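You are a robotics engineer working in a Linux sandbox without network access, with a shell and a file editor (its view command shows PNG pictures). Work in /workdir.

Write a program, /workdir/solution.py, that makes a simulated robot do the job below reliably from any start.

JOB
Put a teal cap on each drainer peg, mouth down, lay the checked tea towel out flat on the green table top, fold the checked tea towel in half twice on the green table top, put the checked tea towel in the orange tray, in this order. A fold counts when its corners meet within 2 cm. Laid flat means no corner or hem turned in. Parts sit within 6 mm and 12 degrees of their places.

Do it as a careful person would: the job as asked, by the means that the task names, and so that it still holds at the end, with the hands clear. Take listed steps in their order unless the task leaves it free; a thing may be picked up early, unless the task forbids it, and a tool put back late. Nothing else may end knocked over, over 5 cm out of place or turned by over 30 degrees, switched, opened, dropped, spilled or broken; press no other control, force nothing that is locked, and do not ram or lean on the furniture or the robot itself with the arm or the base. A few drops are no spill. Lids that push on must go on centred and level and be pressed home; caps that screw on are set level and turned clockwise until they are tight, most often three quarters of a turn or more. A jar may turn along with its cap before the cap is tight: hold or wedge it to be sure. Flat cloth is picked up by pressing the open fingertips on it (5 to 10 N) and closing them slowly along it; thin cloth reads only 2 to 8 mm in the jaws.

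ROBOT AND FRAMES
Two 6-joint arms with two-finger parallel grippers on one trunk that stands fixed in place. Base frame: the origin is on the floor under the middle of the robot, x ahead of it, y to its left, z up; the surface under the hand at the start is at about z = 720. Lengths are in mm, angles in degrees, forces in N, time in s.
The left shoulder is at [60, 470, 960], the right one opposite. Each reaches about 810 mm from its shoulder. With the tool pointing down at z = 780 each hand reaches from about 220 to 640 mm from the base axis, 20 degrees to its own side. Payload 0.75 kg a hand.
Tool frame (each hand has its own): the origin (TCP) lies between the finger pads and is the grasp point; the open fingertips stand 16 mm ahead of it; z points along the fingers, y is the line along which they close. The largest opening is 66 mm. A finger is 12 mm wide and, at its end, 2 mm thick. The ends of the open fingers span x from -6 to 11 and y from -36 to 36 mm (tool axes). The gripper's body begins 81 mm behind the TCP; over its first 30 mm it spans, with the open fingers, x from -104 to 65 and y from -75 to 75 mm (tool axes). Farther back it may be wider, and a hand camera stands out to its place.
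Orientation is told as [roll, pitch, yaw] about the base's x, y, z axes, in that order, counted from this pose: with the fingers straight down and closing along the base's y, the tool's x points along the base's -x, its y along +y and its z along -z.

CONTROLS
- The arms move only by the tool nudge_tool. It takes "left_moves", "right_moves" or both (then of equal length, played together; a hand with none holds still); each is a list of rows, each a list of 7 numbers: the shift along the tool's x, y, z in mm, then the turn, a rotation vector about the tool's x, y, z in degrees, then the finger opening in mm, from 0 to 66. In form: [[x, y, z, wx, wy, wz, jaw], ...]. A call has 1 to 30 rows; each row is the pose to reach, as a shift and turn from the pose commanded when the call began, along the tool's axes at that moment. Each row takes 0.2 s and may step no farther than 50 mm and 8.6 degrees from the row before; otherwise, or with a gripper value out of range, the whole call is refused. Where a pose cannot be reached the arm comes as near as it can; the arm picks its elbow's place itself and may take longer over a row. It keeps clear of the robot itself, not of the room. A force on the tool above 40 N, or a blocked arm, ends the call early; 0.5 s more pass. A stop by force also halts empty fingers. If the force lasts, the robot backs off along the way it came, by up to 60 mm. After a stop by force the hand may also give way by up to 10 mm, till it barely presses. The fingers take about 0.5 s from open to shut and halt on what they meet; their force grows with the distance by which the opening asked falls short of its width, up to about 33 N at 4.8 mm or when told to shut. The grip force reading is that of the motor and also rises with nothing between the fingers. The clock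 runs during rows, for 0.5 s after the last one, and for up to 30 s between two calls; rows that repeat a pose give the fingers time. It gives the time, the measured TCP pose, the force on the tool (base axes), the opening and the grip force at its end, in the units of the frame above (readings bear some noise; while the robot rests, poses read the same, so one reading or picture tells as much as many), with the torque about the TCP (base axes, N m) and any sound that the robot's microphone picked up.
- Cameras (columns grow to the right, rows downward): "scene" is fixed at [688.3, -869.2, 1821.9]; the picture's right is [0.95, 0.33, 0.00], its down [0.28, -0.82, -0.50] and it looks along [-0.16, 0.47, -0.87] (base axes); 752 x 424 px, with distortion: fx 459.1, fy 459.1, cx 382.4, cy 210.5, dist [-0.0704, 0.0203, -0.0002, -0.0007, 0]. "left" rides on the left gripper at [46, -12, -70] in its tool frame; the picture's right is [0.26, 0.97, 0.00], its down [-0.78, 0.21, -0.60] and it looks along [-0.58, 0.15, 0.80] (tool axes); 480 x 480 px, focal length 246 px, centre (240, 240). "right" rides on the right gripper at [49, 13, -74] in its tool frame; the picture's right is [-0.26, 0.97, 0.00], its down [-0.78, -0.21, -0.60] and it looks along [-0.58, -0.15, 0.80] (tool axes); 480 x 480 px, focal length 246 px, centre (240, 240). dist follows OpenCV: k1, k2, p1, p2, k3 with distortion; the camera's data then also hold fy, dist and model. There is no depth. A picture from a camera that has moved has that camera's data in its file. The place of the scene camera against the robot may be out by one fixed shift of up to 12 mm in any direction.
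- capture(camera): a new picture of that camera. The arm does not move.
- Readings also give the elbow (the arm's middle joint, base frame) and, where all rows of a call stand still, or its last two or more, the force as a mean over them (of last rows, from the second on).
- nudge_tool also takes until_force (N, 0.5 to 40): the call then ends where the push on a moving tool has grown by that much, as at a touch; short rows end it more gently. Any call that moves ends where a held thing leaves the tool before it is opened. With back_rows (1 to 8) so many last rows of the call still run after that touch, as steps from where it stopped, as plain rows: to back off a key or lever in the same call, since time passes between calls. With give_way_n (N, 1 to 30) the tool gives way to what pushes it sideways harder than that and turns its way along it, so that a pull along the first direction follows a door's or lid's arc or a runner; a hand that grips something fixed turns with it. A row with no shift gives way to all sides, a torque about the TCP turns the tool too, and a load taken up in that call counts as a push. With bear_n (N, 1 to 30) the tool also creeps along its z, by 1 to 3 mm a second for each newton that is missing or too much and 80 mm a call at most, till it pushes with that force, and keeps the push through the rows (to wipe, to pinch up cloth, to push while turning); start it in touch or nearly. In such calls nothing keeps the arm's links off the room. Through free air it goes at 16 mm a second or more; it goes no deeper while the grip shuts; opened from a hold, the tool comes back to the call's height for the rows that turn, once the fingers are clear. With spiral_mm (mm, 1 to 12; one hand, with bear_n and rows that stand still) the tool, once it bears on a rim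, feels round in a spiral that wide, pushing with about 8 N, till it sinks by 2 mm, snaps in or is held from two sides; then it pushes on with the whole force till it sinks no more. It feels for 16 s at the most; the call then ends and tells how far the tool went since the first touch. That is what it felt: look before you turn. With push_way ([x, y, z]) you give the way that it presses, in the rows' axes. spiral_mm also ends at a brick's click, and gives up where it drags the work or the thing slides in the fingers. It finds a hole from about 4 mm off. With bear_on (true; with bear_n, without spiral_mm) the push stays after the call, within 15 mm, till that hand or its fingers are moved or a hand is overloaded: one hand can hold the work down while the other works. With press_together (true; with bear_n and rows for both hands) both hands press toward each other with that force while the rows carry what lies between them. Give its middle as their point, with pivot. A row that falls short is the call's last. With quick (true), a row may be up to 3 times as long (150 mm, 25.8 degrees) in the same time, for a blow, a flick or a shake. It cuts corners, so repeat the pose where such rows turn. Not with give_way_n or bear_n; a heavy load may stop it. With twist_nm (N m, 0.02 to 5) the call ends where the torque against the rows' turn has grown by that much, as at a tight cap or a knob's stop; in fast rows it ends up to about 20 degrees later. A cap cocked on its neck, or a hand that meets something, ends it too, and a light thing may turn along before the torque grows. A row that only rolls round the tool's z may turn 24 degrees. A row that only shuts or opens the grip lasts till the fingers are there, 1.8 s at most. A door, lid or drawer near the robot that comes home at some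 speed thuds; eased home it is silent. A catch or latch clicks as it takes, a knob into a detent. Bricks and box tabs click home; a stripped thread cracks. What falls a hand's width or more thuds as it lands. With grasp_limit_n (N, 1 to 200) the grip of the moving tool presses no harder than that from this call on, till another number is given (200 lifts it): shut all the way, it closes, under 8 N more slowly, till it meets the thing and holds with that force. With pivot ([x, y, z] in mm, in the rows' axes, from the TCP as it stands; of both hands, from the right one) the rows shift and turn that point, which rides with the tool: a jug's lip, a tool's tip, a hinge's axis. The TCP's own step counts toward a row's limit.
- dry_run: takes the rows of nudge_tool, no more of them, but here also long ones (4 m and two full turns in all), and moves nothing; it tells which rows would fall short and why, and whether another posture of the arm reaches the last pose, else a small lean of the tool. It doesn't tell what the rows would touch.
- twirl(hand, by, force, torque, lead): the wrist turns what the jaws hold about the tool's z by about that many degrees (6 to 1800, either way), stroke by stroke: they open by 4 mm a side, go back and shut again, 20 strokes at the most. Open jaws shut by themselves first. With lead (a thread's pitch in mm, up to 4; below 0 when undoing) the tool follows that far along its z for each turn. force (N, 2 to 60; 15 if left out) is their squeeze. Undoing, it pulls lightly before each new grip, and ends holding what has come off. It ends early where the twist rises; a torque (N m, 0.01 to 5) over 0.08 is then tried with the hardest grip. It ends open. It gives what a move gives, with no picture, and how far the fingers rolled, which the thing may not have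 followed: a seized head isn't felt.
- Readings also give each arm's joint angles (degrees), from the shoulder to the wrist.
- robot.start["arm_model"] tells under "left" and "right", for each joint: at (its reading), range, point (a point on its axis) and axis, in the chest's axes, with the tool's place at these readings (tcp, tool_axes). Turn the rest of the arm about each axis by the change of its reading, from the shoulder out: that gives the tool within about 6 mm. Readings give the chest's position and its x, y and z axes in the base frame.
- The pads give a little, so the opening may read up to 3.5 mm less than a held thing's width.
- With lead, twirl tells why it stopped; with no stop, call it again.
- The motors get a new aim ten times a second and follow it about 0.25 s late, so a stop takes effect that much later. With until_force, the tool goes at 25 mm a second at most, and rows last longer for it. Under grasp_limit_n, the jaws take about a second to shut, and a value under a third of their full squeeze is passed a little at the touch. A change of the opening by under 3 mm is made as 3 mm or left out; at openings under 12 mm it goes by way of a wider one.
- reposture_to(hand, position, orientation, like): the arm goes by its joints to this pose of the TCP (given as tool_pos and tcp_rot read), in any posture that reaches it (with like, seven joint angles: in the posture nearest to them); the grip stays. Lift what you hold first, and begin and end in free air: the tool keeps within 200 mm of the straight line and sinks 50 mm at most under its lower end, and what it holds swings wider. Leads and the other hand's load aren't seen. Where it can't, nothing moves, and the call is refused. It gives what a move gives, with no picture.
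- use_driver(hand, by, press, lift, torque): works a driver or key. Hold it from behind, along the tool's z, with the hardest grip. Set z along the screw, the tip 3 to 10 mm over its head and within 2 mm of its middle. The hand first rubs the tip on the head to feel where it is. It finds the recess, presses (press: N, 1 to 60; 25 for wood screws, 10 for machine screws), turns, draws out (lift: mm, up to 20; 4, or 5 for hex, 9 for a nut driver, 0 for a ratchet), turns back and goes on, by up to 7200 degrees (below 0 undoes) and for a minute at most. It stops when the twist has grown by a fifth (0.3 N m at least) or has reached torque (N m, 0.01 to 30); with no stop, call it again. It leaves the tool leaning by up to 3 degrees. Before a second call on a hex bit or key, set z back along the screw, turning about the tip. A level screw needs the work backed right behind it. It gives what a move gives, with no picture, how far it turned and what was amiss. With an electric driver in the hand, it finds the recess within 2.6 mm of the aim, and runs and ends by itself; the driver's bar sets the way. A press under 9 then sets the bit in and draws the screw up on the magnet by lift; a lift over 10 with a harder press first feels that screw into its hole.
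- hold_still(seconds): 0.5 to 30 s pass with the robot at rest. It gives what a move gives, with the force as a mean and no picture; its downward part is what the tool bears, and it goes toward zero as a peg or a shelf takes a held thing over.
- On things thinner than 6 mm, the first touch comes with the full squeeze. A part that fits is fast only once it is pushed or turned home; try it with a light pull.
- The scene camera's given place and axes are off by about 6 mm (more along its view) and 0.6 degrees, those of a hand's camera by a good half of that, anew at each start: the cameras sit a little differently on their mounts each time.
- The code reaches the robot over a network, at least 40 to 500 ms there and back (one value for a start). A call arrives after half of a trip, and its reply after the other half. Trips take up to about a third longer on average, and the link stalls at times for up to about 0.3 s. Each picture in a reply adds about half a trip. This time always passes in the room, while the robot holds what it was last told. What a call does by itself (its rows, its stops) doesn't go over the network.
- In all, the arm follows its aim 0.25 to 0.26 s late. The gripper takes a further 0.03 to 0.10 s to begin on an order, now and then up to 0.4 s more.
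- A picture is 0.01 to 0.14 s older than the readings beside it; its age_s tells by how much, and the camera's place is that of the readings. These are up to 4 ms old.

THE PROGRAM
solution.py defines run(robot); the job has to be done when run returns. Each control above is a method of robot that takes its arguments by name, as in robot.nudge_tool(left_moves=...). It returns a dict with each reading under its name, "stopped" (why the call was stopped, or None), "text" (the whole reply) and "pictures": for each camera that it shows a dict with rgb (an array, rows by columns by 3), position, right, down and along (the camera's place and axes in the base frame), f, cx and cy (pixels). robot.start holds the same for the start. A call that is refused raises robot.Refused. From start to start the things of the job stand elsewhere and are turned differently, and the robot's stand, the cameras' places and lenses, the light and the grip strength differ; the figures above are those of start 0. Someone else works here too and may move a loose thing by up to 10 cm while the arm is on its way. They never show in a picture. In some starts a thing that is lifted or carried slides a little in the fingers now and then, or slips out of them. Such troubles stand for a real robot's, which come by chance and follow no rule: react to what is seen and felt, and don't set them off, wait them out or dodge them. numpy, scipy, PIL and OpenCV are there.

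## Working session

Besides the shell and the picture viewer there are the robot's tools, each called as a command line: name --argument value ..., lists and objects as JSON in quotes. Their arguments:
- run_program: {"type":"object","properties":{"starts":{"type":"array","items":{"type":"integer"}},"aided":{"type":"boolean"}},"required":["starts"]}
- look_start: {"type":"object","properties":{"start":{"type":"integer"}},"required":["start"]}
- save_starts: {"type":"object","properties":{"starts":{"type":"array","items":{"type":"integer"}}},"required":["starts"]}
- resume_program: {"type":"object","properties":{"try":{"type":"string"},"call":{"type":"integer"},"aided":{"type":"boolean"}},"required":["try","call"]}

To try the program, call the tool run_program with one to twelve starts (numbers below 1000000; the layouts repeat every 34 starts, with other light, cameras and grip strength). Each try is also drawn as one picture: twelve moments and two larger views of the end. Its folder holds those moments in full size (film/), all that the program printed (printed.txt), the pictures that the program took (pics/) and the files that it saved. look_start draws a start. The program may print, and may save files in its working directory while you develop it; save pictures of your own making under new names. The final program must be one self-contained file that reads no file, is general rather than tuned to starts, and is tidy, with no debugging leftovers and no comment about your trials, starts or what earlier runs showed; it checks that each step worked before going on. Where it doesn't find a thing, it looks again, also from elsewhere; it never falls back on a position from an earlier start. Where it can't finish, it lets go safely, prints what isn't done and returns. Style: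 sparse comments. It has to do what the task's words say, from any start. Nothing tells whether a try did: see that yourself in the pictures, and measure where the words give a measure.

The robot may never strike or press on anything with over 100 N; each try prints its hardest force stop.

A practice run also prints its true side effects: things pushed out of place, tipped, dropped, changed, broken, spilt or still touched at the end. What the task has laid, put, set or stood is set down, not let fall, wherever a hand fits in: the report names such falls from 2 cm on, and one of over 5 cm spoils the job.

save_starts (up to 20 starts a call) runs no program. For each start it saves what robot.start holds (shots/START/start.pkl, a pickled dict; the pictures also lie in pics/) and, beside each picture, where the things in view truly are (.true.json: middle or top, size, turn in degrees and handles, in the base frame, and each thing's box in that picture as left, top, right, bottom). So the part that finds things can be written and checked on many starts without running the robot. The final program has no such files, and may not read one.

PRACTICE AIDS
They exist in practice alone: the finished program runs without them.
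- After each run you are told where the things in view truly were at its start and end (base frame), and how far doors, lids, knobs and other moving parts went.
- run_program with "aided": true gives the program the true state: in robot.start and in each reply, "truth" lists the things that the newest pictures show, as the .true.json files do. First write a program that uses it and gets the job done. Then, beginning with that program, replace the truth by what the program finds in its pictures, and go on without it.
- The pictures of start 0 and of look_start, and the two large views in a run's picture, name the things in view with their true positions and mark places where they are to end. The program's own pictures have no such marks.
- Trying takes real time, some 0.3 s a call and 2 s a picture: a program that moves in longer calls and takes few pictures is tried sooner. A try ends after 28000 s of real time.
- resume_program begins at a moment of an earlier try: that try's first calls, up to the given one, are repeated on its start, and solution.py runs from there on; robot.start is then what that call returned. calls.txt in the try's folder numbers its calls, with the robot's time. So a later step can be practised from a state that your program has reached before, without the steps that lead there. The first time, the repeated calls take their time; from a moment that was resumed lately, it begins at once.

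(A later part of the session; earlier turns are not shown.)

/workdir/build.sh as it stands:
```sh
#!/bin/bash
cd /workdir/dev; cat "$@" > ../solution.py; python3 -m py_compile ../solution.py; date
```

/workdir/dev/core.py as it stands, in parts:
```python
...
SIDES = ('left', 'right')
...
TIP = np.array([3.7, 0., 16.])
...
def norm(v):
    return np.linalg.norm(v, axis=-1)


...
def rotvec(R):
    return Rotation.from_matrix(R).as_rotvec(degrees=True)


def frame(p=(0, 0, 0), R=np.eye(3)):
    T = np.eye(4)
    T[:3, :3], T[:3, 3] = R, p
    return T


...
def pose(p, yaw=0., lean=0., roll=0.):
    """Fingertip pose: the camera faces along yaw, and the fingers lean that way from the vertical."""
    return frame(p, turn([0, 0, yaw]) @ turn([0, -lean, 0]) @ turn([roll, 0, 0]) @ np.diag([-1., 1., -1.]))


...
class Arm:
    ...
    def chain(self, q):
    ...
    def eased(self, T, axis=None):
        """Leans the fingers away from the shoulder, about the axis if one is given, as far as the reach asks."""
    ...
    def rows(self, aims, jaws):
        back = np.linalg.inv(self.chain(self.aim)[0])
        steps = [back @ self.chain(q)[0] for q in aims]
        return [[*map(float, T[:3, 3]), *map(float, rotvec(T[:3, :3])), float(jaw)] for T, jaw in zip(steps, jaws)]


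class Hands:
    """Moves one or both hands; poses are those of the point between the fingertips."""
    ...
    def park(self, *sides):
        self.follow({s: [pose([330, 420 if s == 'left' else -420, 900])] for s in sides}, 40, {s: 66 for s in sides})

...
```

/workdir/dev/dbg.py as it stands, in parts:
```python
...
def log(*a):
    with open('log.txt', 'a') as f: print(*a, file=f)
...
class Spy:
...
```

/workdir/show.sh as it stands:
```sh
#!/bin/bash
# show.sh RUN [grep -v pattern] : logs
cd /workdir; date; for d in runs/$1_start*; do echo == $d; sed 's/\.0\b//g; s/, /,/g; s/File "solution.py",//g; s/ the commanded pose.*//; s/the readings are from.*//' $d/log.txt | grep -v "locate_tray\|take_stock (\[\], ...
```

```bash
cd /workdir && sed -n 368,424p dev/core.py; cat dev/dbg.py dev/dbg2.py; cat dev/fem.py dev/tr.py dev/ld.py dev/resume.txt
```

```text
               [-29, 5, -60], [-29, 50, -60], [-25, 0, -75]]


class View:
    """One picture, with its camera's pose and its colours sorted."""

    def __init__(self, name, picture, arm=None):
        self.name, self.arm = name, arm
        self.rgb = picture['rgb']
        axes = np.c_[picture['right'], picture['down'], picture['along']]
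        self.given = frame(picture['position'], Rotation.from_matrix(axes).as_matrix())
        self.T = self.given
        self.given_f = self.f = np.array([picture['f'], picture.get('fy', picture['f'])], float)
        self.centre = np.array([picture['cx'], picture['cy']]) - .5
        self.dist = np.array(picture.get('dist', np.zeros(5)), float)
        self.hidden = np.zeros(self.rgb.shape[:2], bool)
        if arm:
            self.q, self.width = arm.q.copy(), arm.width
        self.smooth = cv2.GaussianBlur(self.rgb.astype(np.float32), (0, 0), 1.)
        self.sort_colours()

    def sort_colours(self):
        r, g, b = np.moveaxis(np.log(self.smooth + 4), -1, 0)
        self.verdant, self.cool = 2 * g - r - b, b - r
        self.bright = self.smooth.max(2)
        felt = (self.verdant > .5) & (np.abs(self.cool - .15) < .4) & (self.bright > 30)
        self.felt_bright = 80.
        if felt.sum() > 4000:
            self.cool = self.cool - np.median(self.cool[felt]) + .17
            self.felt_bright = np.median(self.bright[felt])
        self.green = (self.verdant > .4) & (np.abs(self.cool - .13) < .33) & (self.bright > 15)
        self.teal = (self.verdant > .55) & (self.cool > .5) & (self.bright > 25)
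        self.orange = (self.cool < -1.) & (self.verdant < .5) & (self.bright > 40)
        self.wood = (self.cool < -.3) & (self.cool > -1.05) & (np.abs(self.verdant - .2) < .25) & (self.bright > 40)
        self.pale = (self.cool > -.45) & (np.abs(self.verdant) < .27) & (self.bright > .5 * self.felt_bright)
        self.blue = (self.cool > .22) & (self.verdant < .25) & (self.bright > .6 * self.felt_bright)

    def project(self, points, T=None, f=None):
        T = self.T if T is None else T
        local = (np.asarray(points, float) - T[:3, 3]) @ T[:3, :3]
        flat = local[..., :2] / np.maximum(local[..., 2:], 1.)
        if self.dist.any():
            k1, k2, p1, p2, k3 = self.dist
            x, y = flat[..., 0], flat[..., 1]
            r2 = np.minimum(x * x + y * y, 2.)
            tangential = np.stack([2 * p1 * x * y + p2 * (r2 + 2 * x * x), p1 * (r2 + 2 * y * y) + 2 * p2 * x * y], -1)
            flat = flat * (1 + r2 * (k1 + r2 * (k2 + r2 * k3)))[..., None] + tangential
        return flat * (self.f if f is None else f) + self.centre

    def rays(self, uv):
        flat = (np.asarray(uv, float) - self.centre) / self.f
        if self.dist.any():
            flat = cv2.undistortPoints(flat.reshape(-1, 1, 2), np.eye(3), self.dist).reshape(flat.shape)
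        return at_height(flat, 1.) @ self.T[:3, :3].T

    def ground(self, uv, z=TABLE_Z):
        rays = self.rays(uv)


# ---- development only
import os, pickle, time, sys, traceback
np.set_printoptions(precision=1, suppress=True, linewidth=200)
import re
START = int(re.search(r'start(\d+)', os.getcwd()).group(1)) if 'start' in os.getcwd() else -1
FIRST = 0
def log(*a):
    with open('log.txt', 'a') as f: print(*a, file=f)
def load_rec(p):
    f = open(p, 'rb'); R = []
    while True:
        try: R.append(pickle.load(f))
        except EOFError: return R
class Spy:
    def __init__(s, robot):
        s.r = robot; s.start = robot.start; s.Refused = robot.Refused; s.n = 0; s.t = 0; s.old = []; s.jump = None; s.stage = FIRST
        if type(robot).__name__ == 'Fake':
            s.old = robot.old; s.start = s.old[0][2]
        elif 'arm_model' not in robot.start or robot.start.get('time_s', 0) > 0:
            base, s.stage = [l.split() for l in open('/workdir/dev/resume.txt') if l.split()[0].endswith('start%d' % START)][-1]
            s.old = load_rec('/workdir/runs/%s/rec.pkl' % base)[:20]; s.start = s.old[0][2]; s.jump = robot.start
        s.truth = s.start.get('truth')
        s.rec = open('rec.pkl', 'wb'); pickle.dump(('start', {}, s.start), s.rec)
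    def __getattr__(s, name):
        def call(**kw):
            s.n += 1
            if s.n < len(s.old):
                assert s.old[s.n][0] == name and s.old[s.n][1].get('camera') == kw.get('camera'), ('replay differs', s.n, name, s.old[s.n][0])
                q = s.old[s.n][2]
                if s.n == len(s.old) - 1: log('---- live from call', s.n + 1)
            else:
                q = getattr(s.r, name)(**kw)
            if name == 'capture' and q.get('truth'): s.truth = q['truth']
            s.t = q.get('time_s', s.t)
            if q.get('stopped') or 'short' in q['text'] or 'sound' in q['text']:
                log('   !!', s.n, name, [l[:150] for l in q['text'].split('\n') if not l.startswith(('left_', 'right_', 'chest', 'time_s')) and 'joints allow' not in l])
            pickle.dump((name, kw, q), s.rec); s.rec.flush()
            return q
        return call
    def towel(s):
        return next((t for t in s.truth or [] if 'towel' in t['name']), None)
def save(name, im):
    cv2.imwrite(name + '.jpg', np.ascontiguousarray(im[..., ::-1]), [cv2.IMWRITE_JPEG_QUALITY, 92])
def fmt(a): return np.round(np.array(a, float), 1).tolist()
class Lab:
    def __init__(s, robot):
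        s.robot = Spy(robot); s.hands = Hands(s.robot); s.rig = Rig(s.robot, s.hands)
        T = {t['name']: t for t in s.robot.truth}
        s.rig.survey()
        s.off = np.r_[s.rig.board[:2] - T['draining board']['centre'][:2], 0] + [1, 0, 0]
        s.k = 0
    def corners(s):
        return np.array(s.robot.towel()['own_corners']) + s.off
    def snap(s, cam, tag=''):
        v = s.rig.look(cam); s.k += 1
        im = np.clip(v.rgb * (100 / v.felt_bright), 0, 255).astype(np.uint8)
        save('p%02d_%s' % (s.k, tag), im); return v
    def state(s, side, tag=''):
        a = s.hands[side]; log('   ', tag, side, 'tip', fmt(a.tip()[:3, 3]), 'miss', fmt(a.tip()[:3, 3] - a.goal[:3, 3]), 'F', fmt(a.force), 'w', a.width)
def ortho(views, lo, hi, res=1., z=722.):
    xs, ys = np.arange(hi[0], lo[0], -res), np.arange(hi[1], lo[1], -res)
    P = at_height(np.stack(np.meshgrid(xs, ys, indexing='ij'), -1), z)
    out = np.zeros(P.shape, np.float32); best = np.zeros(P.shape[:2])
    for v in views:
        uv = v.project(P).astype(np.float32)
        d = P - v.T[:3, 3]
        q = v.sees(P) * v.f[0] / norm(d) * np.abs(unit(d)[..., 2]) ** 2
        im = cv2.remap(v.rgb, uv[..., 0], uv[..., 1], cv2.INTER_LINEAR) * (90 / v.felt_bright)
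        out[q > best] = im[q > best]; best = np.maximum(q, best)
    return np.clip(out, 0, 255).astype(np.uint8)
def mark(im, lo, hi, res, pts, col=(255, 0, 0)):
    for p in pts:
        cv2.circle(im, (int((hi[1] - p[1]) / res), int((hi[0] - p[0]) / res)), 3, col, 1)
    return im
def guarded(f):
    def run(robot):
        try: f(robot)
        except Exception: log(' | '.join(l.strip() for l in traceback.format_exc().split('\n') if l.strip() and '^^' not in l and '~~' not in l)[-330:])
    return run

SPY = []; LAST = 9
def ri(a): return np.round(np.array(a, float)).astype(int).tolist() if np.isfinite(np.array(a, float)).all() else str(np.round(a))
def truth_line(kind):
    s = SPY[0]
    if not s.truth: return ''
    if kind == 'caps':
        return [ri(t['centre']) + ([t['tilt']] if t.get('tilt') else []) for t in s.truth if 'bottle' in t['name']]
    t = s.towel()
    if not t: return 'no towel'
    C = np.array(t['own_corners']); d = lambda a, b: int(round(norm(C[a] - C[b])))
    return '%s open %.2f top %d pairs %s' % (ri(C), t['lies_open'], t['top_z'], [d(0, 3), d(1, 2), d(0, 1), d(3, 2), d(0, 2), d(1, 3)])
def trace(cls, name, show=lambda s, a, r: ''):
    f = getattr(cls, name)
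    def g(self, *a, **k):
        r = f(self, *a, **k)
        msg = show(self, a, r)
        if msg is not None: log(SPY[0].n, name, msg)
        return r
    setattr(cls, name, g)
def show_inspect(s, a, r):
    return 'area %d %s' % (r.area / 100, truth_line('towel'))
old_cloth = Cloth.__init__
def new_cloth(self, views, rig, *a, **k):
    old_cloth(self, views, rig, *a, **k); self.views = views
Cloth.__init__ = new_cloth
def snap_cloth(s, a, r):
    lo, hi = np.array([200., -330]), np.array([740., 480])
    if r.points[:, 1].mean() < -250: lo[1], hi[1] = -700, 110
    save('c%03d' % SPY[0].n, ortho(r.views, lo, hi, 1.4))
    return show_inspect(s, a, r)
exec(open('/workdir/dev/traces.py').read())
real_run = run
@guarded
def run(robot):
    SPY.append(Spy(robot)); real_run(SPY[0]); log('END', SPY[0].t, truth_line('towel'))

old_steps = steps
def steps(hands, rig):
    s = SPY[0]
    if s.jump:
        for a in hands.arms.values():
            a.read(s.jump); a.aim = a.q.copy(); a.jaw = min(a.width, 66); a.goal = a.tip()
    return old_steps(hands, rig)[int(s.stage):LAST]
import numpy as np, scipy.sparse as sp, scipy.sparse.linalg as spl, itertools
from scipy.ndimage import gaussian_filter
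class Sheet:
    def __init__(s, L, W, h=14):
        s.nx, s.ny = int(round(L/h)), int(round(W/h)); hx, hy = L/s.nx, W/s.ny; s.a = hx*hy
        X, Y = np.meshgrid(np.linspace(-L/2,L/2,s.nx+1), np.linspace(-W/2,W/2,s.ny+1), indexing='ij'); s.P = np.c_[X.ravel(),Y.ravel()]
        nu=.3; s.D = np.array([[1,nu,0],[nu,1,0],[0,0,(1-nu)/2]])/(1-nu*nu)
        def B(x,y):
            dN = np.array([[-(1-y),(1-y),(1+y),-(1+y)],[-(1-x),-(1+x),(1+x),(1-x)]])/2/np.array([[hx],[hy]])
            b=np.zeros((3,8)); b[0,::2]=dN[0]; b[1,1::2]=dN[1]; b[2,::2]=dN[1]; b[2,1::2]=dN[0]; return b
        k=sum(B(x,y).T@s.D@B(x,y) for x in (-.577,.577) for y in (-.577,.577))*s.a/4; s.B=B(0,0)
        I=np.arange(len(s.P)).reshape(X.shape); E=np.stack([I[:-1,:-1],I[1:,:-1],I[1:,1:],I[:-1,1:]],-1).reshape(-1,4)
        s.dof=np.stack([2*E,2*E+1],-1).reshape(-1,8); s.C=s.P[E].mean(1); s.w=np.bincount(E.ravel())*s.a/4
        K=sp.coo_matrix((np.tile(k.ravel(),len(E)),(np.repeat(s.dof,8,1).ravel(),np.tile(s.dof,8).ravel()))).tocsc()
        s.lu=spl.splu(K+1e-9*sp.eye(K.shape[0],format='csc'))
    def fric(s, v, om):
        V=v+om*np.c_[-s.P[:,1],s.P[:,0]]; return -s.w[:,None]*V/np.sqrt((V**2).sum(1)+(15*om)**2+1e-12)[:,None]
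    def stress(s, f, pts):
        u=s.lu.solve(f.ravel()); S=u[s.dof]@s.B.T@s.D
        S=np.stack([gaussian_filter(S[:,i].reshape(s.nx,s.ny),1.2,mode='nearest').ravel() for i in range(3)],1)
        m=(S[:,0]+S[:,1])/2-np.hypot((S[:,0]-S[:,1])/2,S[:,2])
        far=np.min([np.linalg.norm(s.C-p,axis=1) for p in pts],0)>60
        return -m[far].min(), s.C[far][m[far].argmin()].round()
    def blob(s,p):
        g=np.exp(-((s.P-p)**2).sum(1)/200); return g/g.sum()
    def two(s, a, b, v, om, T=0):
        f=s.fric(np.array(v,float),om); ga,gb=s.blob(a),s.blob(b); a,b=ga@s.P,gb@s.P
        F=-f.sum(0); M=-(s.P[:,0]*f[:,1]-s.P[:,1]*f[:,0]).sum(); d=(b-a)/np.linalg.norm(b-a); n=np.array([-d[1],d[0]])
        mid=(a+b)/2; c=(M-(mid[0]*F[1]-mid[1]*F[0]))/np.linalg.norm(b-a); t=(T*s.w.sum()+abs(F@d)/2)
        return s.stress(f+np.outer(ga,F/2-c*n-t*d)+np.outer(gb,F/2+c*n+t*d),[a,b])
    def one(s, a, way):
        from scipy.optimize import brentq
        g=s.blob(a); a=g@s.P; way=np.array(way,float)
        def ff(om): return s.fric(way-om*np.array([-a[1],a[0]]),om)
        om=brentq(lambda om:((s.P-a)[:,0]*ff(om)[:,1]-(s.P-a)[:,1]*ff(om)[:,0]).sum(),-.05,.05)
        f=ff(om); return s.stress(f-np.outer(g,f.sum(0)),[a]), round(np.degrees(om)*100,1)
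if __name__=='__main__':
    S=Sheet(463,316)
    print('pull mid',S.one([0,-133],[0,-1]),'short',S.one([206,0],[1,0]))
    for x in (-60,-100,-140,-200):
        for way in ([0,-1],[.4,-.9],[-.4,-.9]): print(x,way,S.one([x,-133],way))
    for T in (0,.1,.3): print('CW pure',T,S.two([95,-110],[-95,110],[0,0],-.01,T),'with shift end',S.two([95,-110],[-95,110],[1,0],-.01,T))
    def path(a,b,shift,ang,prof,T):
        out=[]
        for t in np.linspace(.05,.95,5):
            th=np.radians(ang*t); v=np.array(shift)*prof*t**(prof-1); c,s_=np.cos(th),np.sin(th)
            out.append(int(S.two(a,b,[c*v[0]+s_*v[1],-s_*v[0]+c*v[1]],np.radians(ang),T)[0]))
        return out
    print('CW old',path([95,-110],[-95,110],[-30,-50],-90,2,.1))
    for a,b in (([-95,-110],[95,110]),([-95,-133],[95,110]),([-130,-133],[130,110]),([-130,-133],[130,40]),([-130,-133],[150,0]),([-70,-133],[130,100]),([-130,-120],[160,100]),([-100,-133],[150,130])):
        print(a,b,[path(a,b,[-30,-160],90,p,.1) for p in (1,2)], path(a,b,[0,0],90,1,.1)[0])
import sys; sys.path.insert(0,'/workdir/dev')
from ld import *
for spec in sys.argv[1:]:
    run, ab = spec.split(':'); a,b=map(int,ab.split('-')); R=load_rec(run); last=None
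    for n in range(a,min(b+1,len(R))):
        name,kw,q=R[n]
        if name=='capture':
            t=next((t for t in q.get('truth') or [] if 'towel' in t['name']),None)
            if t and t['own_corners']!=last: last=t['own_corners']; print(n,'   ',np.round(last).astype(int).tolist(),'top',t['top_z'])
        else:
            print(n,q['time_s'],*[(s[0],len(kw[s+'_moves']),np.round(q[s+'_tool_pos']).astype(int).tolist(),q[s+'_width'],q[s+'_ft_force'][2]) for s in ('left','right') if s+'_moves' in kw])
"""offline: rebuild the rig from a try's record"""
import sys, os, pickle, importlib.util, numpy as np, cv2
sys.path.insert(0, '/workdir/dev')
from mont import mont
def module(*parts):
    src = ''.join(open('/workdir/dev/' + p).read() for p in parts)
    m = type(sys)('m'); exec(compile(src, 'parts', 'exec'), m.__dict__); return m
def load_rec(p):
    f = open('/workdir/runs/%s/rec.pkl' % p, 'rb'); R = []
    while True:
        try: R.append(pickle.load(f))
        except EOFError: return R
class Replay:
    def __init__(s, R): s.R = R; s.n = 0; s.start = R[0][2]
    def __getattr__(s, name):
        def call(**kw):
            s.n += 1; assert s.R[s.n][0] == name, (s.n, name, s.R[s.n][0]); return s.R[s.n][2]
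        return call
def rig_of(m, run):
    r = Replay(load_rec(run)); H = m.Hands(r); rig = m.Rig(r, H); rig.survey(); return r, H, rig
def views_of(m, r, H, rig):
    """all later pictures: (call, view, truth)"""
    out = []
    while r.n + 1 < len(r.R):
        name, kw, q = r.R[r.n + 1]
        if name == 'capture': v = rig.look(kw['camera']); out.append((r.n, v, q.get('truth')))
        else:
            r.n += 1
            if 'left_width' in q:
                for a in H.arms.values(): a.read(q)
    return out
```

```bash
cd /workdir && cat dev/caps.py; ls runs; nproc; free -g
```

```text
# ---------------------------------------------------------------- caps

CAP_RADIUS, CAP_HEIGHT = 14., 13.
PEG_TOP, PEG_RADIUS, PEG_PITCH = 764., 9., 49.5
SEAT_Z = PEG_TOP + 1.2 - CAP_HEIGHT / 2
DRAINER_SIZE, DRAINER_Z = (260., 60.), 740.
RIMS = np.array([[*13.5 * heading(a), z] for a in range(0, 360, 10) for z in (-6., 6.2)])
LEVEL, IN_HAND, ANYHOW = [20, 20, .01, .01, .01], [5, 1, .7, .01, .01], [20, 20, 20, 60, 60]


def cap_edges(view, T, reach):
    """Points on the outline of a cap at T that the view can see, and the teal edges near them."""
    ends = RIMS[cv2.convexHull(view.project(apply(T, RIMS)).astype(np.float32), returnPoints=False)[:, 0]]
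    sides = np.roll(ends, -1, 0) - ends
    counts = np.maximum(norm(sides) // 2.3, 1).astype(int)
    points = np.concatenate([a + np.outer(np.arange(.5, n) / n, side) for a, side, n in zip(ends, sides, counts)])
    uv, inward = view.normals(apply(T, points), unit(np.repeat(sides, counts, 0)) @ T[:3, :3].T)
    scale = view.f[0] / norm(T[:3, 3] - view.T[:3, 3])
    found, rise = steepest(view.cool, uv, inward, np.ceil(reach * scale))
    seen = view.sees(apply(T, points))
    return points[seen], found[seen], inward[seen] / scale, rise[seen] > .15


def fit_cap(views, T, spread):
    """The pose near T that fits a cap's outline in the views, and the share of the outline that they confirm."""
    guess, x = T, np.zeros(5)

    def posed(x):
        return guess @ nudged([*x * spread, 0])

    def misses(x):
        return np.concatenate([((view.project(apply(posed(x), points)) - found) * inward).sum(1)
                               for view, (points, found, inward, _) in zip(views, edges)])

    for reach in (6, 4, 2.5, 2):
        edges = [cap_edges(view, posed(x), reach) for view in views]
        clear = np.concatenate([e[3] for e in edges])
        if clear.sum() < 10:
            return guess, 0.
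        for _ in range(3):
            r = misses(x)
            J = np.transpose([(misses(x + 1e-3 * d) - r) / 1e-3 for d in np.eye(5)])
            w = clear / (1 + (3 * r / reach) ** 2)
            x = x - np.linalg.solve(J.T @ (w[:, None] * J) + np.eye(5), J.T @ (w * r) + x)
    return posed(x), np.mean(clear / (1 + misses(x) ** 4))


def hollowness(view, T):
    """How much darker than its border the middle of the cap's upper face looks."""
    def shade(radius):
        ring = apply(T, at_height(radius * heading(np.arange(0, 360, 15)).T, CAP_HEIGHT / 2))
        return sample(view.smooth[..., 1], view.project(ring))
    return 1 - np.percentile(shade(6), 30) / max(np.percentile(shade(12.5), 60), 1)


def teal_spots(view):
    return [pixels(blob).mean(0) for blob in blobs(morph(morph(view.teal, cv2.MORPH_CLOSE, 3), cv2.MORPH_OPEN, 1), 25)]


def peg_likeness(views, plan):
    """High where the views agree on a light disc, or a cap, at the height of the pegs' tops."""
    offsets = np.stack(np.meshgrid(*[np.arange(-12, 12.1, plan.step)] * 2), -1)
    ring = np.exp(-(norm(offsets) - PEG_RADIUS) ** 2 / 1.5)
    ring /= ring.sum()
    total, weight = 0., .3
    for view in views:
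        shade, seen = plan.of(view, np.log(view.smooth.sum(2) + 10), PEG_TOP)
        slope = np.stack(np.gradient(shade, plan.step)[::-1], -1) / .03
        slope *= (seen / np.maximum(norm(slope), 1))[..., None]
        total = total - sum(cv2.filter2D(slope[..., k], -1, ring * unit(offsets)[..., k]) for k in (0, 1))
        weight = weight + cv2.filter2D(seen.astype(np.float32), -1, ring)
    return total / weight


def peg_row(place):
    return place[..., None, :2] + PEG_PITCH * np.arange(-2, 3)[:, None] * heading(place[..., 2]).T[..., None, :]


def find_pegs(views, area):
    plan = Plan(area, 30, 1.)
    likeness = peg_likeness(views, plan)
    peaks = (likeness == cv2.dilate(likeness, disc(6))) & (likeness > .2)
    places = np.array([[*p, a] for p in plan.points[peaks] for a in np.arange(0, 180, .5)]).reshape(-1, 3)
    if not len(places):
        return None, 0.
    best = places[plan.at(likeness, peg_row(places)).sum(1).argmax()]
    best = minimize(lambda x: -plan.at(likeness, peg_row(best + x)).sum(), np.zeros(3), method='Powell').x + best
    return peg_row(best), plan.at(likeness, peg_row(best))


class Caps:
    LOOKOUTS = [([40, 40, 185], 15, -15), ([110, 0, 150], 15, -15), ([-30, 0, 170], 15, -15), ([40, -130, 190], 15, -10),
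                ([30, 200, 220], 15, -15), ([220, 0, 230], 15, -5)]

    def __init__(self, hands, rig):
        self.hands, self.rig, self.arm = hands, rig, hands['right']
        self.pegs = None

    def locate_pegs(self):
        views = [v for v in self.rig.views if v.name == 'right']
        for offset, yaw, lean in self.LOOKOUTS:
            self.pegs, likeness = find_pegs(views, rectangle(self.rig.board, BOARD_SIZE))
            if np.min(likeness) > .25:
                return
            views.append(self.look_from(offset, yaw, lean))
        raise Trouble('the pegs are not in sight')

    def follow_pegs(self, view, free):
        """Shifts the row to where this view shows its free pegs; False if it does not show them."""
        plan = Plan(self.pegs, 25, .5)
        likeness = peg_likeness([view], plan)
        pegs = self.pegs[free]
        pegs = pegs[view.sees(at_height(pegs, PEG_TOP))]
        shifts = np.array(list(itertools.product(np.arange(-4, 4.1, .25), repeat=2)))
        score = plan.at(likeness, pegs + shifts[:, None]).sum(1) / max(len(pegs), 1)
        if score.max() > .2:
            self.pegs = self.pegs + .7 * shifts[score.argmax()]
        return score.max() > .2

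    def look_from(self, offset, yaw, lean):
        self.hands.move('right', pose(at_height(self.rig.board, TABLE_Z) + offset, yaw, lean), 40, 66)
        return self.rig.look('right')

    def floor(self, xy):
        drainer = np.r_[self.pegs[2], bearing(self.pegs[4] - self.pegs[0])]
        for place, size, z in ((drainer, DRAINER_SIZE, DRAINER_Z), (self.rig.board, BOARD_SIZE, BOARD_Z),
                               (self.rig.tray, TRAY_SIZE, TRAY_Z)):
            if depth_inside(xy, rectangle(place, size)) > 0:
                return z
        return TABLE_Z

    def covered(self, view):
        """The pegs whose tops are teal in this view."""
        tops = at_height(self.pegs[:, None] + 5 * heading(np.arange(0, 360, 30)).T, PEG_TOP + 1)
        teal = sample(view.teal.astype(np.float32), view.project(tops)) * view.sees(tops)
        return set(np.flatnonzero(teal.mean(1) > .6).tolist())

    def loose_in(self, view):
        """The middles of the caps that lie mouth down off the pegs."""
        loose = []
        for spot in teal_spots(view):
            if norm(self.pegs - view.ground(spot, PEG_TOP)).min() > CAP_RADIUS:
                z = self.floor(view.ground(spot, BOARD_Z + CAP_HEIGHT)) + CAP_HEIGHT / 2
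                T, share = fit_cap([view], frame(at_height(view.ground(spot, z + 5), z)), LEVEL)
                if share > .55 and hollowness(view, T) < .2:
                    loose.append(T[:3, 3])
        return loose

    def take_stock(self):
        capped, loose = set(), []
        for lookout in self.LOOKOUTS:
            view = self.look_from(*lookout)
            capped |= self.covered(view)
            loose += [c for c in self.loose_in(view) if all(norm(c - known) > 15 for known in loose)]
            if len(capped) + len(loose) >= len(self.pegs):
                break
        return [i for i in range(len(self.pegs)) if i not in capped], loose

    def roomy_yaw(self, cap, others):
        """The way to close on a cap that keeps the open fingers farthest from everything else."""
        def room(yaw):
            fingers = cap[:2] + np.outer([-24, 24], heading(yaw + 90))
            clear = [norm(fingers - p[:2]).min() - CAP_RADIUS for p in [*others, *self.pegs] if norm(p[:2] - cap[:2]) > 15]
            step = max(self.floor(p + d) for p in fingers for d in rectangle(np.zeros(3), (12, 12))) > cap[2] - 5.5
            return min(*clear, 15) - 20 * step - abs(yaw) / 30
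        return max(range(-90, 91, 10), key=room)

    def pick(self, cap, others):
        for _ in range(3):
            yaw = self.roomy_yaw(cap, others)
            self.hands.move('right', pose(cap + 52 * UP, yaw), 30, 46)
            others = self.loose_in(self.rig.look('right'))
            if not others:
                return False
            before, cap = cap, min(others, key=lambda c: norm(c - cap))
            if norm(cap - before) < 8:
                break
        else:
            return False
        self.hands.move('right', pose(cap + 13 * UP, yaw), 15, settle=1.2)
        seen = self.loose_in(self.rig.look('right'))
        if any(norm(c - cap) < 4 for c in seen):
            self.hands.move('right', pose(cap - 3 * UP, yaw), 8, settle=1.2)
            self.hands.set_jaws({'right': 0}, grasp_limit_n=15)
            if self.holding():
                return True
        self.let_go()
        return False

    def holding(self):
        return 21 < self.arm.width < 31

    def let_go(self):
        self.hands.set_jaws({'right': 42}, 3)
        self.hands.rise(['right'], 45)

    def held(self, view):
        """The pose of the cap in the hand, in the fingertips' frame."""
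        usual = frame([0, 0, -3], np.diag([-1., 1., -1.]))
        T, share = fit_cap([view], self.arm.tip() @ usual, IN_HAND)
        return np.linalg.inv(self.arm.tip()) @ T if share > .45 else usual

    def put(self, peg, free):
        lifted = self.arm.tip()
        lifted[2, 3] = PEG_TOP + 14
        self.hands.follow({'right': [lifted, pose([*self.pegs[peg] + [18, 0], PEG_TOP + 16])]}, 20)
        for _ in range(4):
            view = self.rig.look('right')
            if not self.holding():
                break
            self.follow_pegs(view, free)
            seat = frame([*self.pegs[peg], SEAT_Z]) @ np.linalg.inv(self.held(view))
            self.hands.move('right', shifted(seat, 16 * UP), 8, settle=1.2)
            self.hands.move('right', shifted(seat, 5 * UP), 3)
            if self.arm.tip()[2, 3] < seat[2, 3] + 8:
                self.hands.move('right', shifted(self.arm.tip(), (seat[2, 3] - self.arm.tip()[2, 3]) * UP), 4)
                break
            self.hands.rise(['right'], 10)
        self.let_go()

    def run(self):
        self.hands.park('left')
        self.locate_pegs()
        for _ in range(12):
            free, loose = self.take_stock()
            if not free:
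                return
            if not loose:
                raise Trouble('no loose cap is in sight')
            cap = min(loose, key=lambda c: norm(c[:2] - self.pegs[free[0]]))
            if self.pick(cap, loose):
                self.put(free[0], free)
        raise Trouble('the caps do not stay on the pegs')
003_start0
004_start1
004_start2
004_start5
004_start7
005_start1
005_start15
005_start24
005_start31
006_start117
006_start15
006_start49
006_start83
007_start119
007_start153
007_start17
007_start187
007_start51
007_start85
008_start119
008_start153
008_start17
008_start187
008_start51
008_start85
009_start119
009_start17
009_start51
009_start85
010_start119
010_start17
010_start51
010_start85
011_start119
011_start17
011_start51
011_start85
012_start108
012_start12
012_start60
012_start70
013_start12
014_start12
015_start12
016_start12
017_start12
018_start12
019_start1
019_start12
020_start1
020_start12
020_start20
020_start3
021_start1
021_start12
021_start20
021_start3
022_start13
022_start19
022_start22
022_start26
022_start31
022_start4
022_start6
022_start9
2
               total        used        free      shared  buff/cache   available
Mem:               3           0           3           0           0           3
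Swap:              0           0           0
```

View /workdir/start0/pics/000_scene.png

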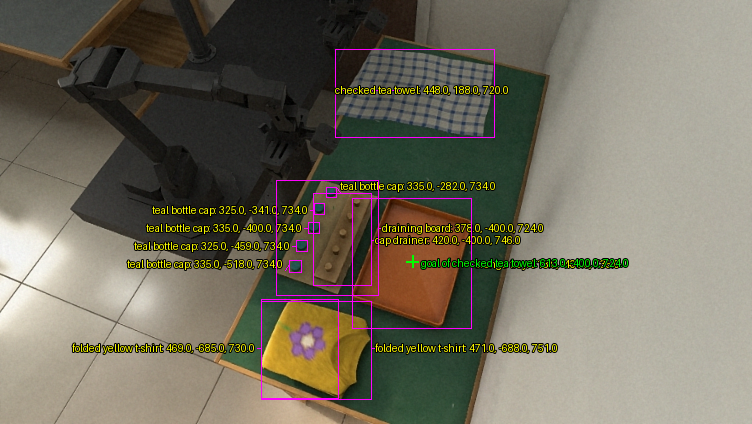

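```bash
cd /workdir && ./show.sh 022 | grep -v "put \|pick\| f " | cut -c1-220 | head -90; ls shots | head -50; cat shots/0/pics/*scene*.true.json | head -c 2500
```

```text
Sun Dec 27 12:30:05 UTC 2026
== runs/022_start13
121 inspect area 1300 [[179,-12,688],[619,20,722],[609,337,721],[185,303,674]] open 0.99 top 724 pairs [315,317,442,428,555,520]
134 inspect area 1370 [[182,-135,713],[640,-90,722],[617,226,721],[178,180,693]] open 1.00 top 724 pairs [316,317,460,442,565,536]
147 inspect area 1462 [[232,238,721],[258,-215,722],[573,-206,721],[548,251,721]] open 1.00 top 723 pairs [316,315,454,458,560,549]
147 outline [[255,-214],[569,-209],[548,247],[234,236]]
151 inspect area 1462 [[232,238,721],[258,-215,722],[573,-206,721],[548,251,721]] open 1.00 top 723 pairs [316,315,454,458,560,549]
151 outline [[254,-215],[569,-209],[548,247],[235,237]]
159 pinch [(2.1,[1,2,2,14]),(1.8,[1,-2,2,11])]
160 drape [2.1,2.1] 0 
168 inspect area 760 [[476,288,721],[476,-173,721],[481,-186,721],[483,275,723]] open 0.54 top 736 pairs [15,14,461,461,474,448]
168 outline [[320,-184],[475,-188],[476,285],[330,278]]
176 pinch [(10.1,[1,1,1,21])]
180 drape [9.4] 30 [[471,266,721],[479,-150,721],[490,-149,722],[478,243,722]] open 0.45 top 789 pairs [24,11,416,392,415,393]
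188 inspect area 410 [[291,215,721],[369,179,721],[477,207,721],[402,223,721]] open 0.30 top 753 pairs [111,112,86,77,186,55]
188 outline [[379,-7],[455,3],[307,238],[244,190]]
201 pinch [(2.4,[-1,1,2,10])]
 "<string>",line 19,in new_follow | line 288,in follow | aims[side] = self[side].aims(self[side].joint_path(poses)) | line 225,in joint_path | raise Trouble('the %s hand cannot reach %s' % (self.side,T[:3,3].round())) | 
== runs/022_start19
151 inspect area 1511 [[252,48,721],[714,34,722],[735,350,721],[273,364,721]] open 1.00 top 723 pairs [317,317,462,462,570,551]
164 inspect area 1464 [[265,-7,721],[727,-1,722],[724,316,721],[282,309,721]] open 1.00 top 737 pairs [316,317,462,442,561,542]
177 inspect area 1459 [[268,-13,721],[730,-2,722],[722,315,721],[283,304,721]] open 1.00 top 738 pairs [317,317,462,439,560,542]
 truth_line('towel')) | line 1238,in run | step() | line 1102,in lay_flat | self.pull(cloth,place,np.array([max(goal[0] + 15,place[0]),goal[1] + 30])) | line 1058,in pull | raise Trouble('the towel is out of reach') | <r
== runs/022_start22
131 inspect area 1347 [[240,19,721],[698,85,722],[664,400,721],[225,333,688]] open 1.00 top 724 pairs [316,317,463,445,570,535]
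144 inspect area 1378 [[266,-74,721],[716,18,722],[663,330,721],[224,237,700]] open 1.00 top 724 pairs [315,316,459,449,566,539]
149 change 3316.5
154 inspect area 1370 [[266,-74,721],[716,18,722],[663,330,721],[224,237,700]] open 1.00 top 724 pairs [315,316,459,449,566,539]
167 inspect area 1397 [[266,-162,721],[719,-68,722],[663,243,721],[222,149,704]] open 1.00 top 724 pairs [315,316,463,451,567,543]
181 inspect area 1467 [[289,233,721],[313,-224,722],[628,-217,721],[604,241,721]] open 1.00 top 723 pairs [315,315,458,459,563,549]
181 outline [[317,-218],[628,-210],[608,244],[295,236]]
185 inspect area 1467 [[289,233,721],[313,-224,722],[628,-217,721],[604,241,721]] open 1.00 top 723 pairs [315,315,458,459,563,549]
185 outline [[316,-217],[629,-212],[608,244],[295,236]]
193 pinch [(2.2,[0,0,-1,11]),(4,[1,-1,1,12])]
194 drape [2.2,2.2] 0 
202 inspect area 754 [[468,288,721],[474,-174,721],[482,-185,725],[473,277,723]] open 0.53 top 736 pairs [12,14,462,462,473,451]
202 outline [[327,-182],[484,-179],[471,291],[323,279]]
211 pinch [(6.1,[2,-2,0,21])]
215 drape [2.5] 35 [[460,248,721],[466,-142,721],[474,-150,724],[465,235,723]] open 0.43 top 813 pairs [14,12,390,385,398,377]
231 inspect area 334 [[331,232,721],[373,216,725],[394,213,721],[334,221,724]] open 0.26 top 776 pairs [12,22,45,61,66,39]
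231 outline [[287,7],[443,14],[397,216],[239,207]]
236 change 110.25
243 pinch [(4.3,[1,2,2,6])]
 "<string>",line 19,in new_follow | line 288,in follow | aims[side] = self[side].aims(self[side].joint_path(poses)) | line 225,in joint_path | raise Trouble('the %s hand cannot reach %s' % (self.side,T[:3,3].round())) | 
== runs/022_start26
117 inspect area 994 [[175,172,649],[551,13,722],[671,306,721],[236,464,720]] open 1.00 top 725 pairs [307,317,415,463,519,550]
130 inspect area 1295 [[168,40,679],[581,-105,722],[689,193,721],[254,336,721]] open 1.00 top 725 pairs [311,317,440,458,545,549]
135 change 3615.75
140 inspect area 1292 [[168,40,679],[581,-105,722],[689,193,721],[254,336,721]] open 1.00 top 725 pairs [311,317,440,458,545,549]
145 change 3789
150 inspect area 1292 [[168,40,679],[581,-105,722],[689,193,721],[254,336,721]] open 1.00 top 725 pairs [311,317,440,458,545,549]
155 change 528.75
163 inspect area 1287 [[168,19,676],[577,-133,722],[688,163,721],[256,313,721]] open 1.00 top 725 pairs [310,316,439,457,541,550]
167 change 1374.75
172 inspect area 1343 [[168,19,676],[577,-133,722],[688,163,721],[256,313,721]] open 1.00 top 725 pairs [310,316,439,457,541,550]
176 change 1026
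185 inspect area 1435 [[242,284,721],[261,-170,722],[576,-158,721],[557,292,721]] open 1.00 top 724 pairs [315,315,454,450,554,549]
185 outline [[263,-167],[575,-155],[558,292],[245,285]]
189 inspect area 1435 [[242,284,721],[261,-170,722],[576,-158,721],[557,292,721]] open 1.00 top 724 pairs [315,315,454,450,554,549]
189 outline [[263,-167],[575,-155],[559,293],[246,285]]
197 pinch [(2.4,[0,0,1,12]),(3.3,[2,-1,2,13])]
198 drape [2.6,2.4] 0 
206 inspect area 686 [[473,334,721],[467,-128,721],[472,-138,722],[477,324,723]] open 0.52 top 737 pairs [11,11,462,462,472,452]
206 outline [[317,-132],[472,-135],[475,332],[324,324]]
215 pinch [(3.1,[2,0,1,26])]
219 drape [3.1] 32 [[476,299,721],[466,-95,721],[471,-104,722],[480,284,723]] open 0.44 top 791 pairs [16,10,394,388,403,379]
227 inspect area 294 [[436,227,721],[424,214,723],[436,211,721],[387,217,727]] open 0.26 top 754 pairs [50,13,18,50,16,37]
227 outline [[292,5],[454,4],[437,226],[280,207]]
232 change 137.25
236 pinch [(7.7,[1,3,1,12])]
 "<string>",line 19,in new_follow | line 288,in follow | aims[side] = self[side].aims(self[side].joint_path(poses)) | line 225,in joint_path | raise Trouble('the %s hand cannot reach %s' % (self.side,T[:3,3].round())) | 
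== runs/022_start31
123 inspect area 1440 [[182,140,720],[639,66,722],[701,376,721],[245,450,721]] open 1.00 top 723 pairs [316,316,463,462,570,550]
136 inspect area 1540 [[193,12,721],[649,-62,722],[684,253,721],[275,317,721]] open 0.99 top 753 pairs [316,317,462,414,547,532]
141 change 1284.75
146 inspect area 1513 [[193,12,721],[649,-62,722],[684,253,721],[275,317,721]] open 0.99 top 753 pairs [316,317,462,414,547,532]
159 inspect area 1426 [[191,-16,721],[648,-84,722],[671,232,721],[279,288,721]] open 0.96 top 756 pairs [316,317,462,396,540,524]
173 inspect area 1297 [[259,274,721],[294,-182,722],[592,-77,721],[574,238,721]] open 0.88 top 744 pairs [317,316,457,316,484,505]
177 change 850.5
186 inspect area 906 [[561,209,723],[171,75,689],[300,-199,721],[616,127,721]] open 0.69 top 752 pairs [99,305,414,454,484,449]
   !! 187 nudge_tool ["left hand out of reach,approached as far as the arm can: row 7 (row 7: the arm would meet the robot's body; short by 7 mm and 1 degrees)"]
ach | self.hands.follow({s: [shifted(T,80 * UP),shifted(T,28 * UP)] for s,T in goals.items()},| jaws={s: opening for s in goals}) | File "<string>",line 19,in new_follow | line 296,in follow | raise Trouble('a move was c
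== runs/022_start4
126 inspect area 1241 [[182,112,643],[569,32,722],[635,342,721],[182,421,712]] open 0.97 top 725 pairs [317,317,403,460,514,549]
139 inspect area 1343 [[172,-9,682],[605,-69,722],[655,244,721],[201,302,721]] open 1.00 top 725 pairs [315,317,439,458,547,549]
144 change 171
152 inspect area 1374 [[168,-29,692],[613,-91,722],[664,221,721],[209,282,721]] open 1.00 top 724 pairs [315,316,450,459,556,550]
165 inspect area 1423 [[233,279,721],[263,-166,722],[577,-142,721],[547,302,721]] open 0.98 top 735 pairs [315,315,446,445,544,547]
165 outline [[270,-161],[582,-141],[555,301],[244,282]]
174 smooth (1,20)
0
1
10
11
12
13
14
15
16
17
18
19
2
20
21
22
23
24
25
26
27
28
29
3
30
31
32
33
4
5
6
7
8
9
{"time_s": 0.0, "things": [{"name": "teal bottle cap", "centre": [335.0, -518.0, 734.0], "size": [28.0, 28.0, 13.0], "yaw": -90.0, "tilt": 0, "foot_top_z": [728.0, 741.0], "box": [289, 260, 301, 272]}, {"name": "teal bottle cap", "centre": [325.0, -459.0, 734.0], "size": [28.0, 28.0, 13.0], "yaw": -40.0, "tilt": 0, "foot_top_z": [728.0, 741.0], "box": [296, 240, 307, 251]}, {"name": "teal bottle cap", "centre": [335.0, -400.0, 734.0], "size": [28.0, 28.0, 13.0], "yaw": 10.0, "tilt": 0, "foot_top_z": [728.0, 741.0], "box": [308, 222, 319, 233]}, {"name": "teal bottle cap", "centre": [325.0, -341.0, 734.0], "size": [28.0, 28.0, 13.0], "yaw": 60.0, "tilt": 0, "foot_top_z": [728.0, 741.0], "box": [314, 203, 324, 214]}, {"name": "teal bottle cap", "centre": [335.0, -282.0, 734.0], "size": [28.0, 28.0, 13.0], "yaw": 110.0, "tilt": 0, "foot_top_z": [728.0, 741.0], "box": [326, 187, 336, 197]}, {"name": "checked tea towel", "centre": [448.0, 188.0, 720.0], "corners": [[234.0, -5.0, 716.0], [691.0, 62.0, 722.0], [657.0, 376.0, 721.0], [230.0, 308.0, 678.0]], "top_z": 724.0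, "own_corners": [[234.0, -5.0, 716.0], [691.0, 62.0, 722.0], [657.0, 376.0, 721.0], [230.0, 308.0, 678.0]], "lies_open": 1.0, "box": [335, 49, 494, 137]}, {"name": "green table top", "top": [548.0, -200.0, 720.0], "size": [1180.0, 580.0], "yaw": -90.0}, {"name": "orange tray", "top": [613.0, -400.0, 724.0], "size": [218.0, 288.0], "yaw": 0.0}, {"name": "cap drainer", "centre": [420.0, -400.0, 746.0], "size": [60.0, 260.0, 36.0], "yaw": 0.0, "tilt": 0, "foot_top_z": [728.0, 764.0], "box": [313, 193, 371, 285]}, {"name": "draining board", "centre": [378.0, -400.0, 724.0], "size": [170.0, 300.0, 8.0], "yaw": 0.0, "tilt": 0, "foot_top_z": [720.0, 728.0], "box": [276, 180, 378, 295]}, {"name": "orange tray", "centre": [613.0, -400.0, 735.0], "size": [230.0, 300.0, 30.0], "yaw": 0.0, "tilt": 0, "foot_top_z": [720.0, 750.0], "box": [352, 198, 471, 328]}, {"name": "folded yellow t-shirt", "centre": [471.0, -688.0, 751.0], "size": [189.0, 229.0, 21.0], "yaw": -89.0, "tilt": 0, "foot_top_z": [741.0, 762.0], "box": [261, 301, 371, 399]}, {"name": "folded yellow t-shirt", "centre": [469.0, -685.0, 730.0], "size": [189.0, 229.0, 21.0], "yaw": -91.0, "tilt": 0, "foot_top_z": [718.0, 742.0], "box": [261, 299, 338, 398]}]}
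```

```bash
cd /workdir && cat > dev/e14.py <<'EOF'

@guarded
def run(robot):
    r = Spy(robot); H = Hands(r)
    H.park(*SIDES)
    log(H['left'].limits.tolist())
    first = True
    for side in SIDES:
        k = 1 if side == 'left' else -1
        for z, yaw, lean in ((722, 0, None), (722, -60 * k, None), (722, 180 * k - 5 * k, -15), (722, 90 * k, -15), (722, -90 * k, 30), (740, 90 * k, None), (984, 0, 0)):
            out = []
            for y in (-150, -60, 0, 60, 150, 250, 350):
                a = H[side]; back = np.linalg.inv(a.chain(a.aim)[0]); rows = []
                xs = np.arange(400, 139, -10)
                for x in xs:
                    T = pose([x, y * k, z], yaw, lean or 0)
                    if lean is None: T = a.eased(T)
                    S = back @ T @ np.linalg.inv(frame(TIP))
                    rows.append([*map(float, S[:3, 3]), *map(float, rotvec(S[:3, :3])), 40.])
                q = robot.dry_run(**{side + '_moves': rows})
                m = re.findall(r'row (\d+): ([^;)]*)', q['text'])
                if first and m: log(q['text'][:700]); first = False
                body = [int(n) for n, why in m if 'body' in why]
                out.append('%d:%s' % (y, (xs[body[0] - 1] if body else '') or (m[0][1][:22] + str(xs[int(m[0][0]) - 1]) if m else 'ok')))
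            log(side, z, yaw, lean, out)
EOF
./build.sh core.py dbg.py e14.py
```

```text
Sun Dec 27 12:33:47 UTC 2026
```

run_program --starts '[0]' --aided true

```text
start 0: the program ran to its end; ended at 9 s after 99 calls; force stops 0; side effects: none; picture: runs/023_start0/film.png
truly, at the start (base frame, mm): teal bottle cap middle [335.0, -518.0, 734.0], turned -90.0 degrees; teal bottle cap middle [325.0, -459.0, 734.0], turned -40.0 degrees; teal bottle cap middle [335.0, -400.0, 734.0], turned 10.0 degrees; teal bottle cap middle [325.0, -341.0, 734.0], turned 60.0 degrees; teal bottle cap middle [335.0, -282.0, 734.0], turned 110.0 degrees; checked tea towel middle [448.0, 188.0, 720.0], its own corners [[234.0, -5.0, 716.0], [691.0, 62.0, 722.0], [657.0, 376.0, 721.0], [230.0, 308.0, 678.0]], 100% lying open; green table top top [548.0, -200.0, 720.0], turned -90.0 degrees; orange tray top [613.0, -400.0, 724.0], turned 0.0 degrees; cap drainer middle [420.0, -400.0, 746.0], turned 0.0 degrees; draining board middle [378.0, -400.0, 724.0], turned 0.0 degrees; orange tray middle [613.0, -400.0, 735.0], turned 0.0 degrees; folded yellow t-shirt middle [471.0, -688.0, 751.0], turned -89.0 degrees; folded yellow t-shirt middle [469.0, -685.0, 730.0], turned -91.0 degrees
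truly, at the end (base frame, mm): teal bottle cap middle [335.0, -518.0, 734.0], turned -90.0 degrees; teal bottle cap middle [325.0, -459.0, 734.0], turned -40.0 degrees; teal bottle cap middle [335.0, -400.0, 734.0], turned 10.0 degrees; teal bottle cap middle [325.0, -341.0, 734.0], turned 60.0 degrees; teal bottle cap middle [335.0, -282.0, 734.0], turned 110.0 degrees; checked tea towel middle [448.0, 188.0, 720.0], its own corners [[234.0, -5.0, 716.0], [691.0, 62.0, 722.0], [657.0, 376.0, 721.0], [230.0, 308.0, 678.0]], 100% lying open; green table top top [548.0, -200.0, 720.0], turned -90.0 degrees; orange tray top [613.0, -400.0, 724.0], turned 0.0 degrees; draining board middle [378.0, -400.0, 724.0], turned 0.0 degrees; cap drainer middle [420.0, -400.0, 746.0], turned 0.0 degrees; orange tray middle [613.0, -400.0, 735.0], turned 0.0 degrees; folded yellow t-shirt middle [471.0, -688.0, 751.0], turned -89.0 degrees; folded yellow t-shirt middle [469.0, -685.0, 730.0], turned -91.0 degrees
```

```bash
cd /workdir && cat runs/023_start0/log.txt; python3 - <<'EOF'
import json,glob,numpy as np
for s in range(34):
    T={t['name']:t for t in json.load(open(glob.glob(f'shots/{s}/pics/*scene*.true.json')[0]))['things']}
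    if 'checked tea towel' not in T: print(s,'no'); continue
    C=np.array(T['checked tea towel']['own_corners']); tb=T['green table top']['top']
    v=(C[2]-C[1])[:2]; v/=np.linalg.norm(v); u=np.array([v[1],-v[0]]); c=(C[1]+C[2])[:2]/2-231.5*u
    print(s,(int(tb[0]-290),int(tb[1]-50)),c.round().astype(int).tolist(),round(np.degrees(np.arctan2(u[1],u[0]))),end=' | ')
EOF
```

```text
[[-175.0, 175.0], [-104.0, 70.0], [2.0, 178.0], [-175.0, 175.0], [-105.0, 126.0], [-175.0, 175.0]]
left hand would fall short: row 17, 18, 19, 20, 21, 22, 23, 24, 25, 26, 27 (row 17: the arm would meet the robot's body; short by 11.0 mm and 1.0 degrees; no clear posture reaches the last pose from here)
left 722 0 None ['-150:240', '-60:230', '0:230', '60:230', '150:230', '250:230', '350:230']
left 722 -60 None ['-150:260', '-60:240', '0:240', '60:240', '150:240', '250:240', '350:240']
left 722 175 -15 ['-150:joint 6 at its end (1 400', '-60:joint 6 at its end (1 400', '0:joint 6 at its end (1 400', '60:joint 6 at its end (1 400', '150:joint 6 at its end (1 400', '250:joint 6 at its end (1 400', '350:joint 6 at its end (1 400']
left 722 90 -15 ['-150:joint 2 at its end (1 400', '-60:250', '0:250', '60:250', '150:250', '250:240', '350:240']
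left 722 -90 30 ['-150:joint 2 at its end (1 400', '-60:250', '0:250', '60:250', '150:250', '250:240', '350:240']
left 740 90 None ['-150:260', '-60:250', '0:250', '60:250', '150:250', '250:250', '350:240']
left 984 0 0 ['-150:the arm is stretched400', '-60:the arm is stretched400', '0:the arm is stretched400', '60:ok', '150:ok', '250:ok', '350:ok']
right 722 0 None ['-150:230', '-60:230', '0:230', '60:230', '150:230', '250:230', '350:230']
right 722 60 None ['-150:250', '-60:230', '0:230', '60:230', '150:240', '250:240', '350:240']
right 722 -175 -15 ['-150:joint 6 at its end (1 400', '-60:joint 6 at its end (1 400', '0:joint 6 at its end (1 400', '60:joint 6 at its end (1 400', '150:joint 6 at its end (1 400', '250:joint 6 at its end (1 400', '350:joint 6 at its end (1 400']
right 722 -90 -15 ['-150:joint 2 at its end (1 400', '-60:240', '0:240', '60:240', '150:240', '250:240', '350:240']
right 722 90 30 ['-150:joint 2 at its end (1 400', '-60:240', '0:240', '60:240', '150:240', '250:240', '350:240']
right 740 -90 None ['-150:250', '-60:240', '0:240', '60:240', '150:240', '250:240', '350:240']
right 984 0 0 ['-150:the arm is stretched400', '-60:the arm is stretched400', '0:the arm is stretched400', '60:ok', '150:ok', '250:ok', '350:ok']
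0 (258, -250) [444, 194] 6 | Traceback (most recent call last):
  File "<stdin>", line 5, in <module>
KeyError: 'green table top'
```

```bash
cd /workdir
cat > dev/layouts.py <<'EOF'
import json,glob,numpy as np
def layouts():
    out=[]
    for s in range(34):
        T={}
        for f in glob.glob(f'/workdir/shots/{s}/pics/*.true.json'):
            T.update({t['name']:t for t in json.load(open(f))['things']})
        C=np.array(T['checked tea towel']['own_corners']); b=T['draining board']['centre']
        v=(C[2]-C[1])[:2]; v/=np.linalg.norm(v); u=np.array([v[1],-v[0]]); c=(C[1]+C[2])[:2]/2-231.5*u
        out.append((s,int(b[0]-120),int(b[1]+150),c,np.degrees(np.arctan2(u[1],u[0]))))
    return out
if __name__=='__main__':
    for s,n,b,c,a in layouts(): print(s,(n,b),c.round().astype(int).tolist(),round(a),end=' | ')
EOF
python3 dev/layouts.py
```

```text
0 (258, -250) [444, 194] 6 | 1 (208, -200) [416, 246] -22 | 2 (208, -200) [401, 274] -20 | 3 (208, -200) [446, 206] -4 | 4 (208, -200) [376, 235] -12 | 5 (258, -250) [499, 176] -7 | 6 (258, -250) [447, 222] -22 | 7 (208, -200) [376, 229] -9 | 8 (208, -200) [456, 223] -7 | 9 (208, -200) [442, 206] -7 | 10 (258, -250) [436, 210] 4 | 11 (258, -250) [493, 175] -6 | 12 (258, -250) [422, 161] -14 | 13 (208, -250) [383, 171] 2 | 14 (258, -250) [474, 181] 7 | 15 (208, -200) [464, 199] 2 | 16 (258, -250) [443, 174] -21 | 17 (258, -250) [499, 147] 1 | 18 (258, -250) [447, 131] -6 | 19 (258, -250) [494, 207] -4 | 20 (208, -200) [426, 269] 5 | 21 (208, -200) [430, 232] 2 | 22 (258, -250) [451, 218] 6 | 23 (208, -200) [403, 241] -18 | 24 (258, -250) [434, 216] -19 | 25 (208, -200) [386, 210] -10 | 26 (208, -200) [397, 247] -22 | 27 (208, -200) [387, 258] -5 | 28 (258, -250) [481, 173] 6 | 29 (258, -250) [453, 214] -1 | 30 (258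, -250) [458, 206] -14 | 31 (208, -200) [443, 266] -11 | 32 (258, -250) [459, 200] 0 | 33 (258, -250) [460, 145] -12 | 
```

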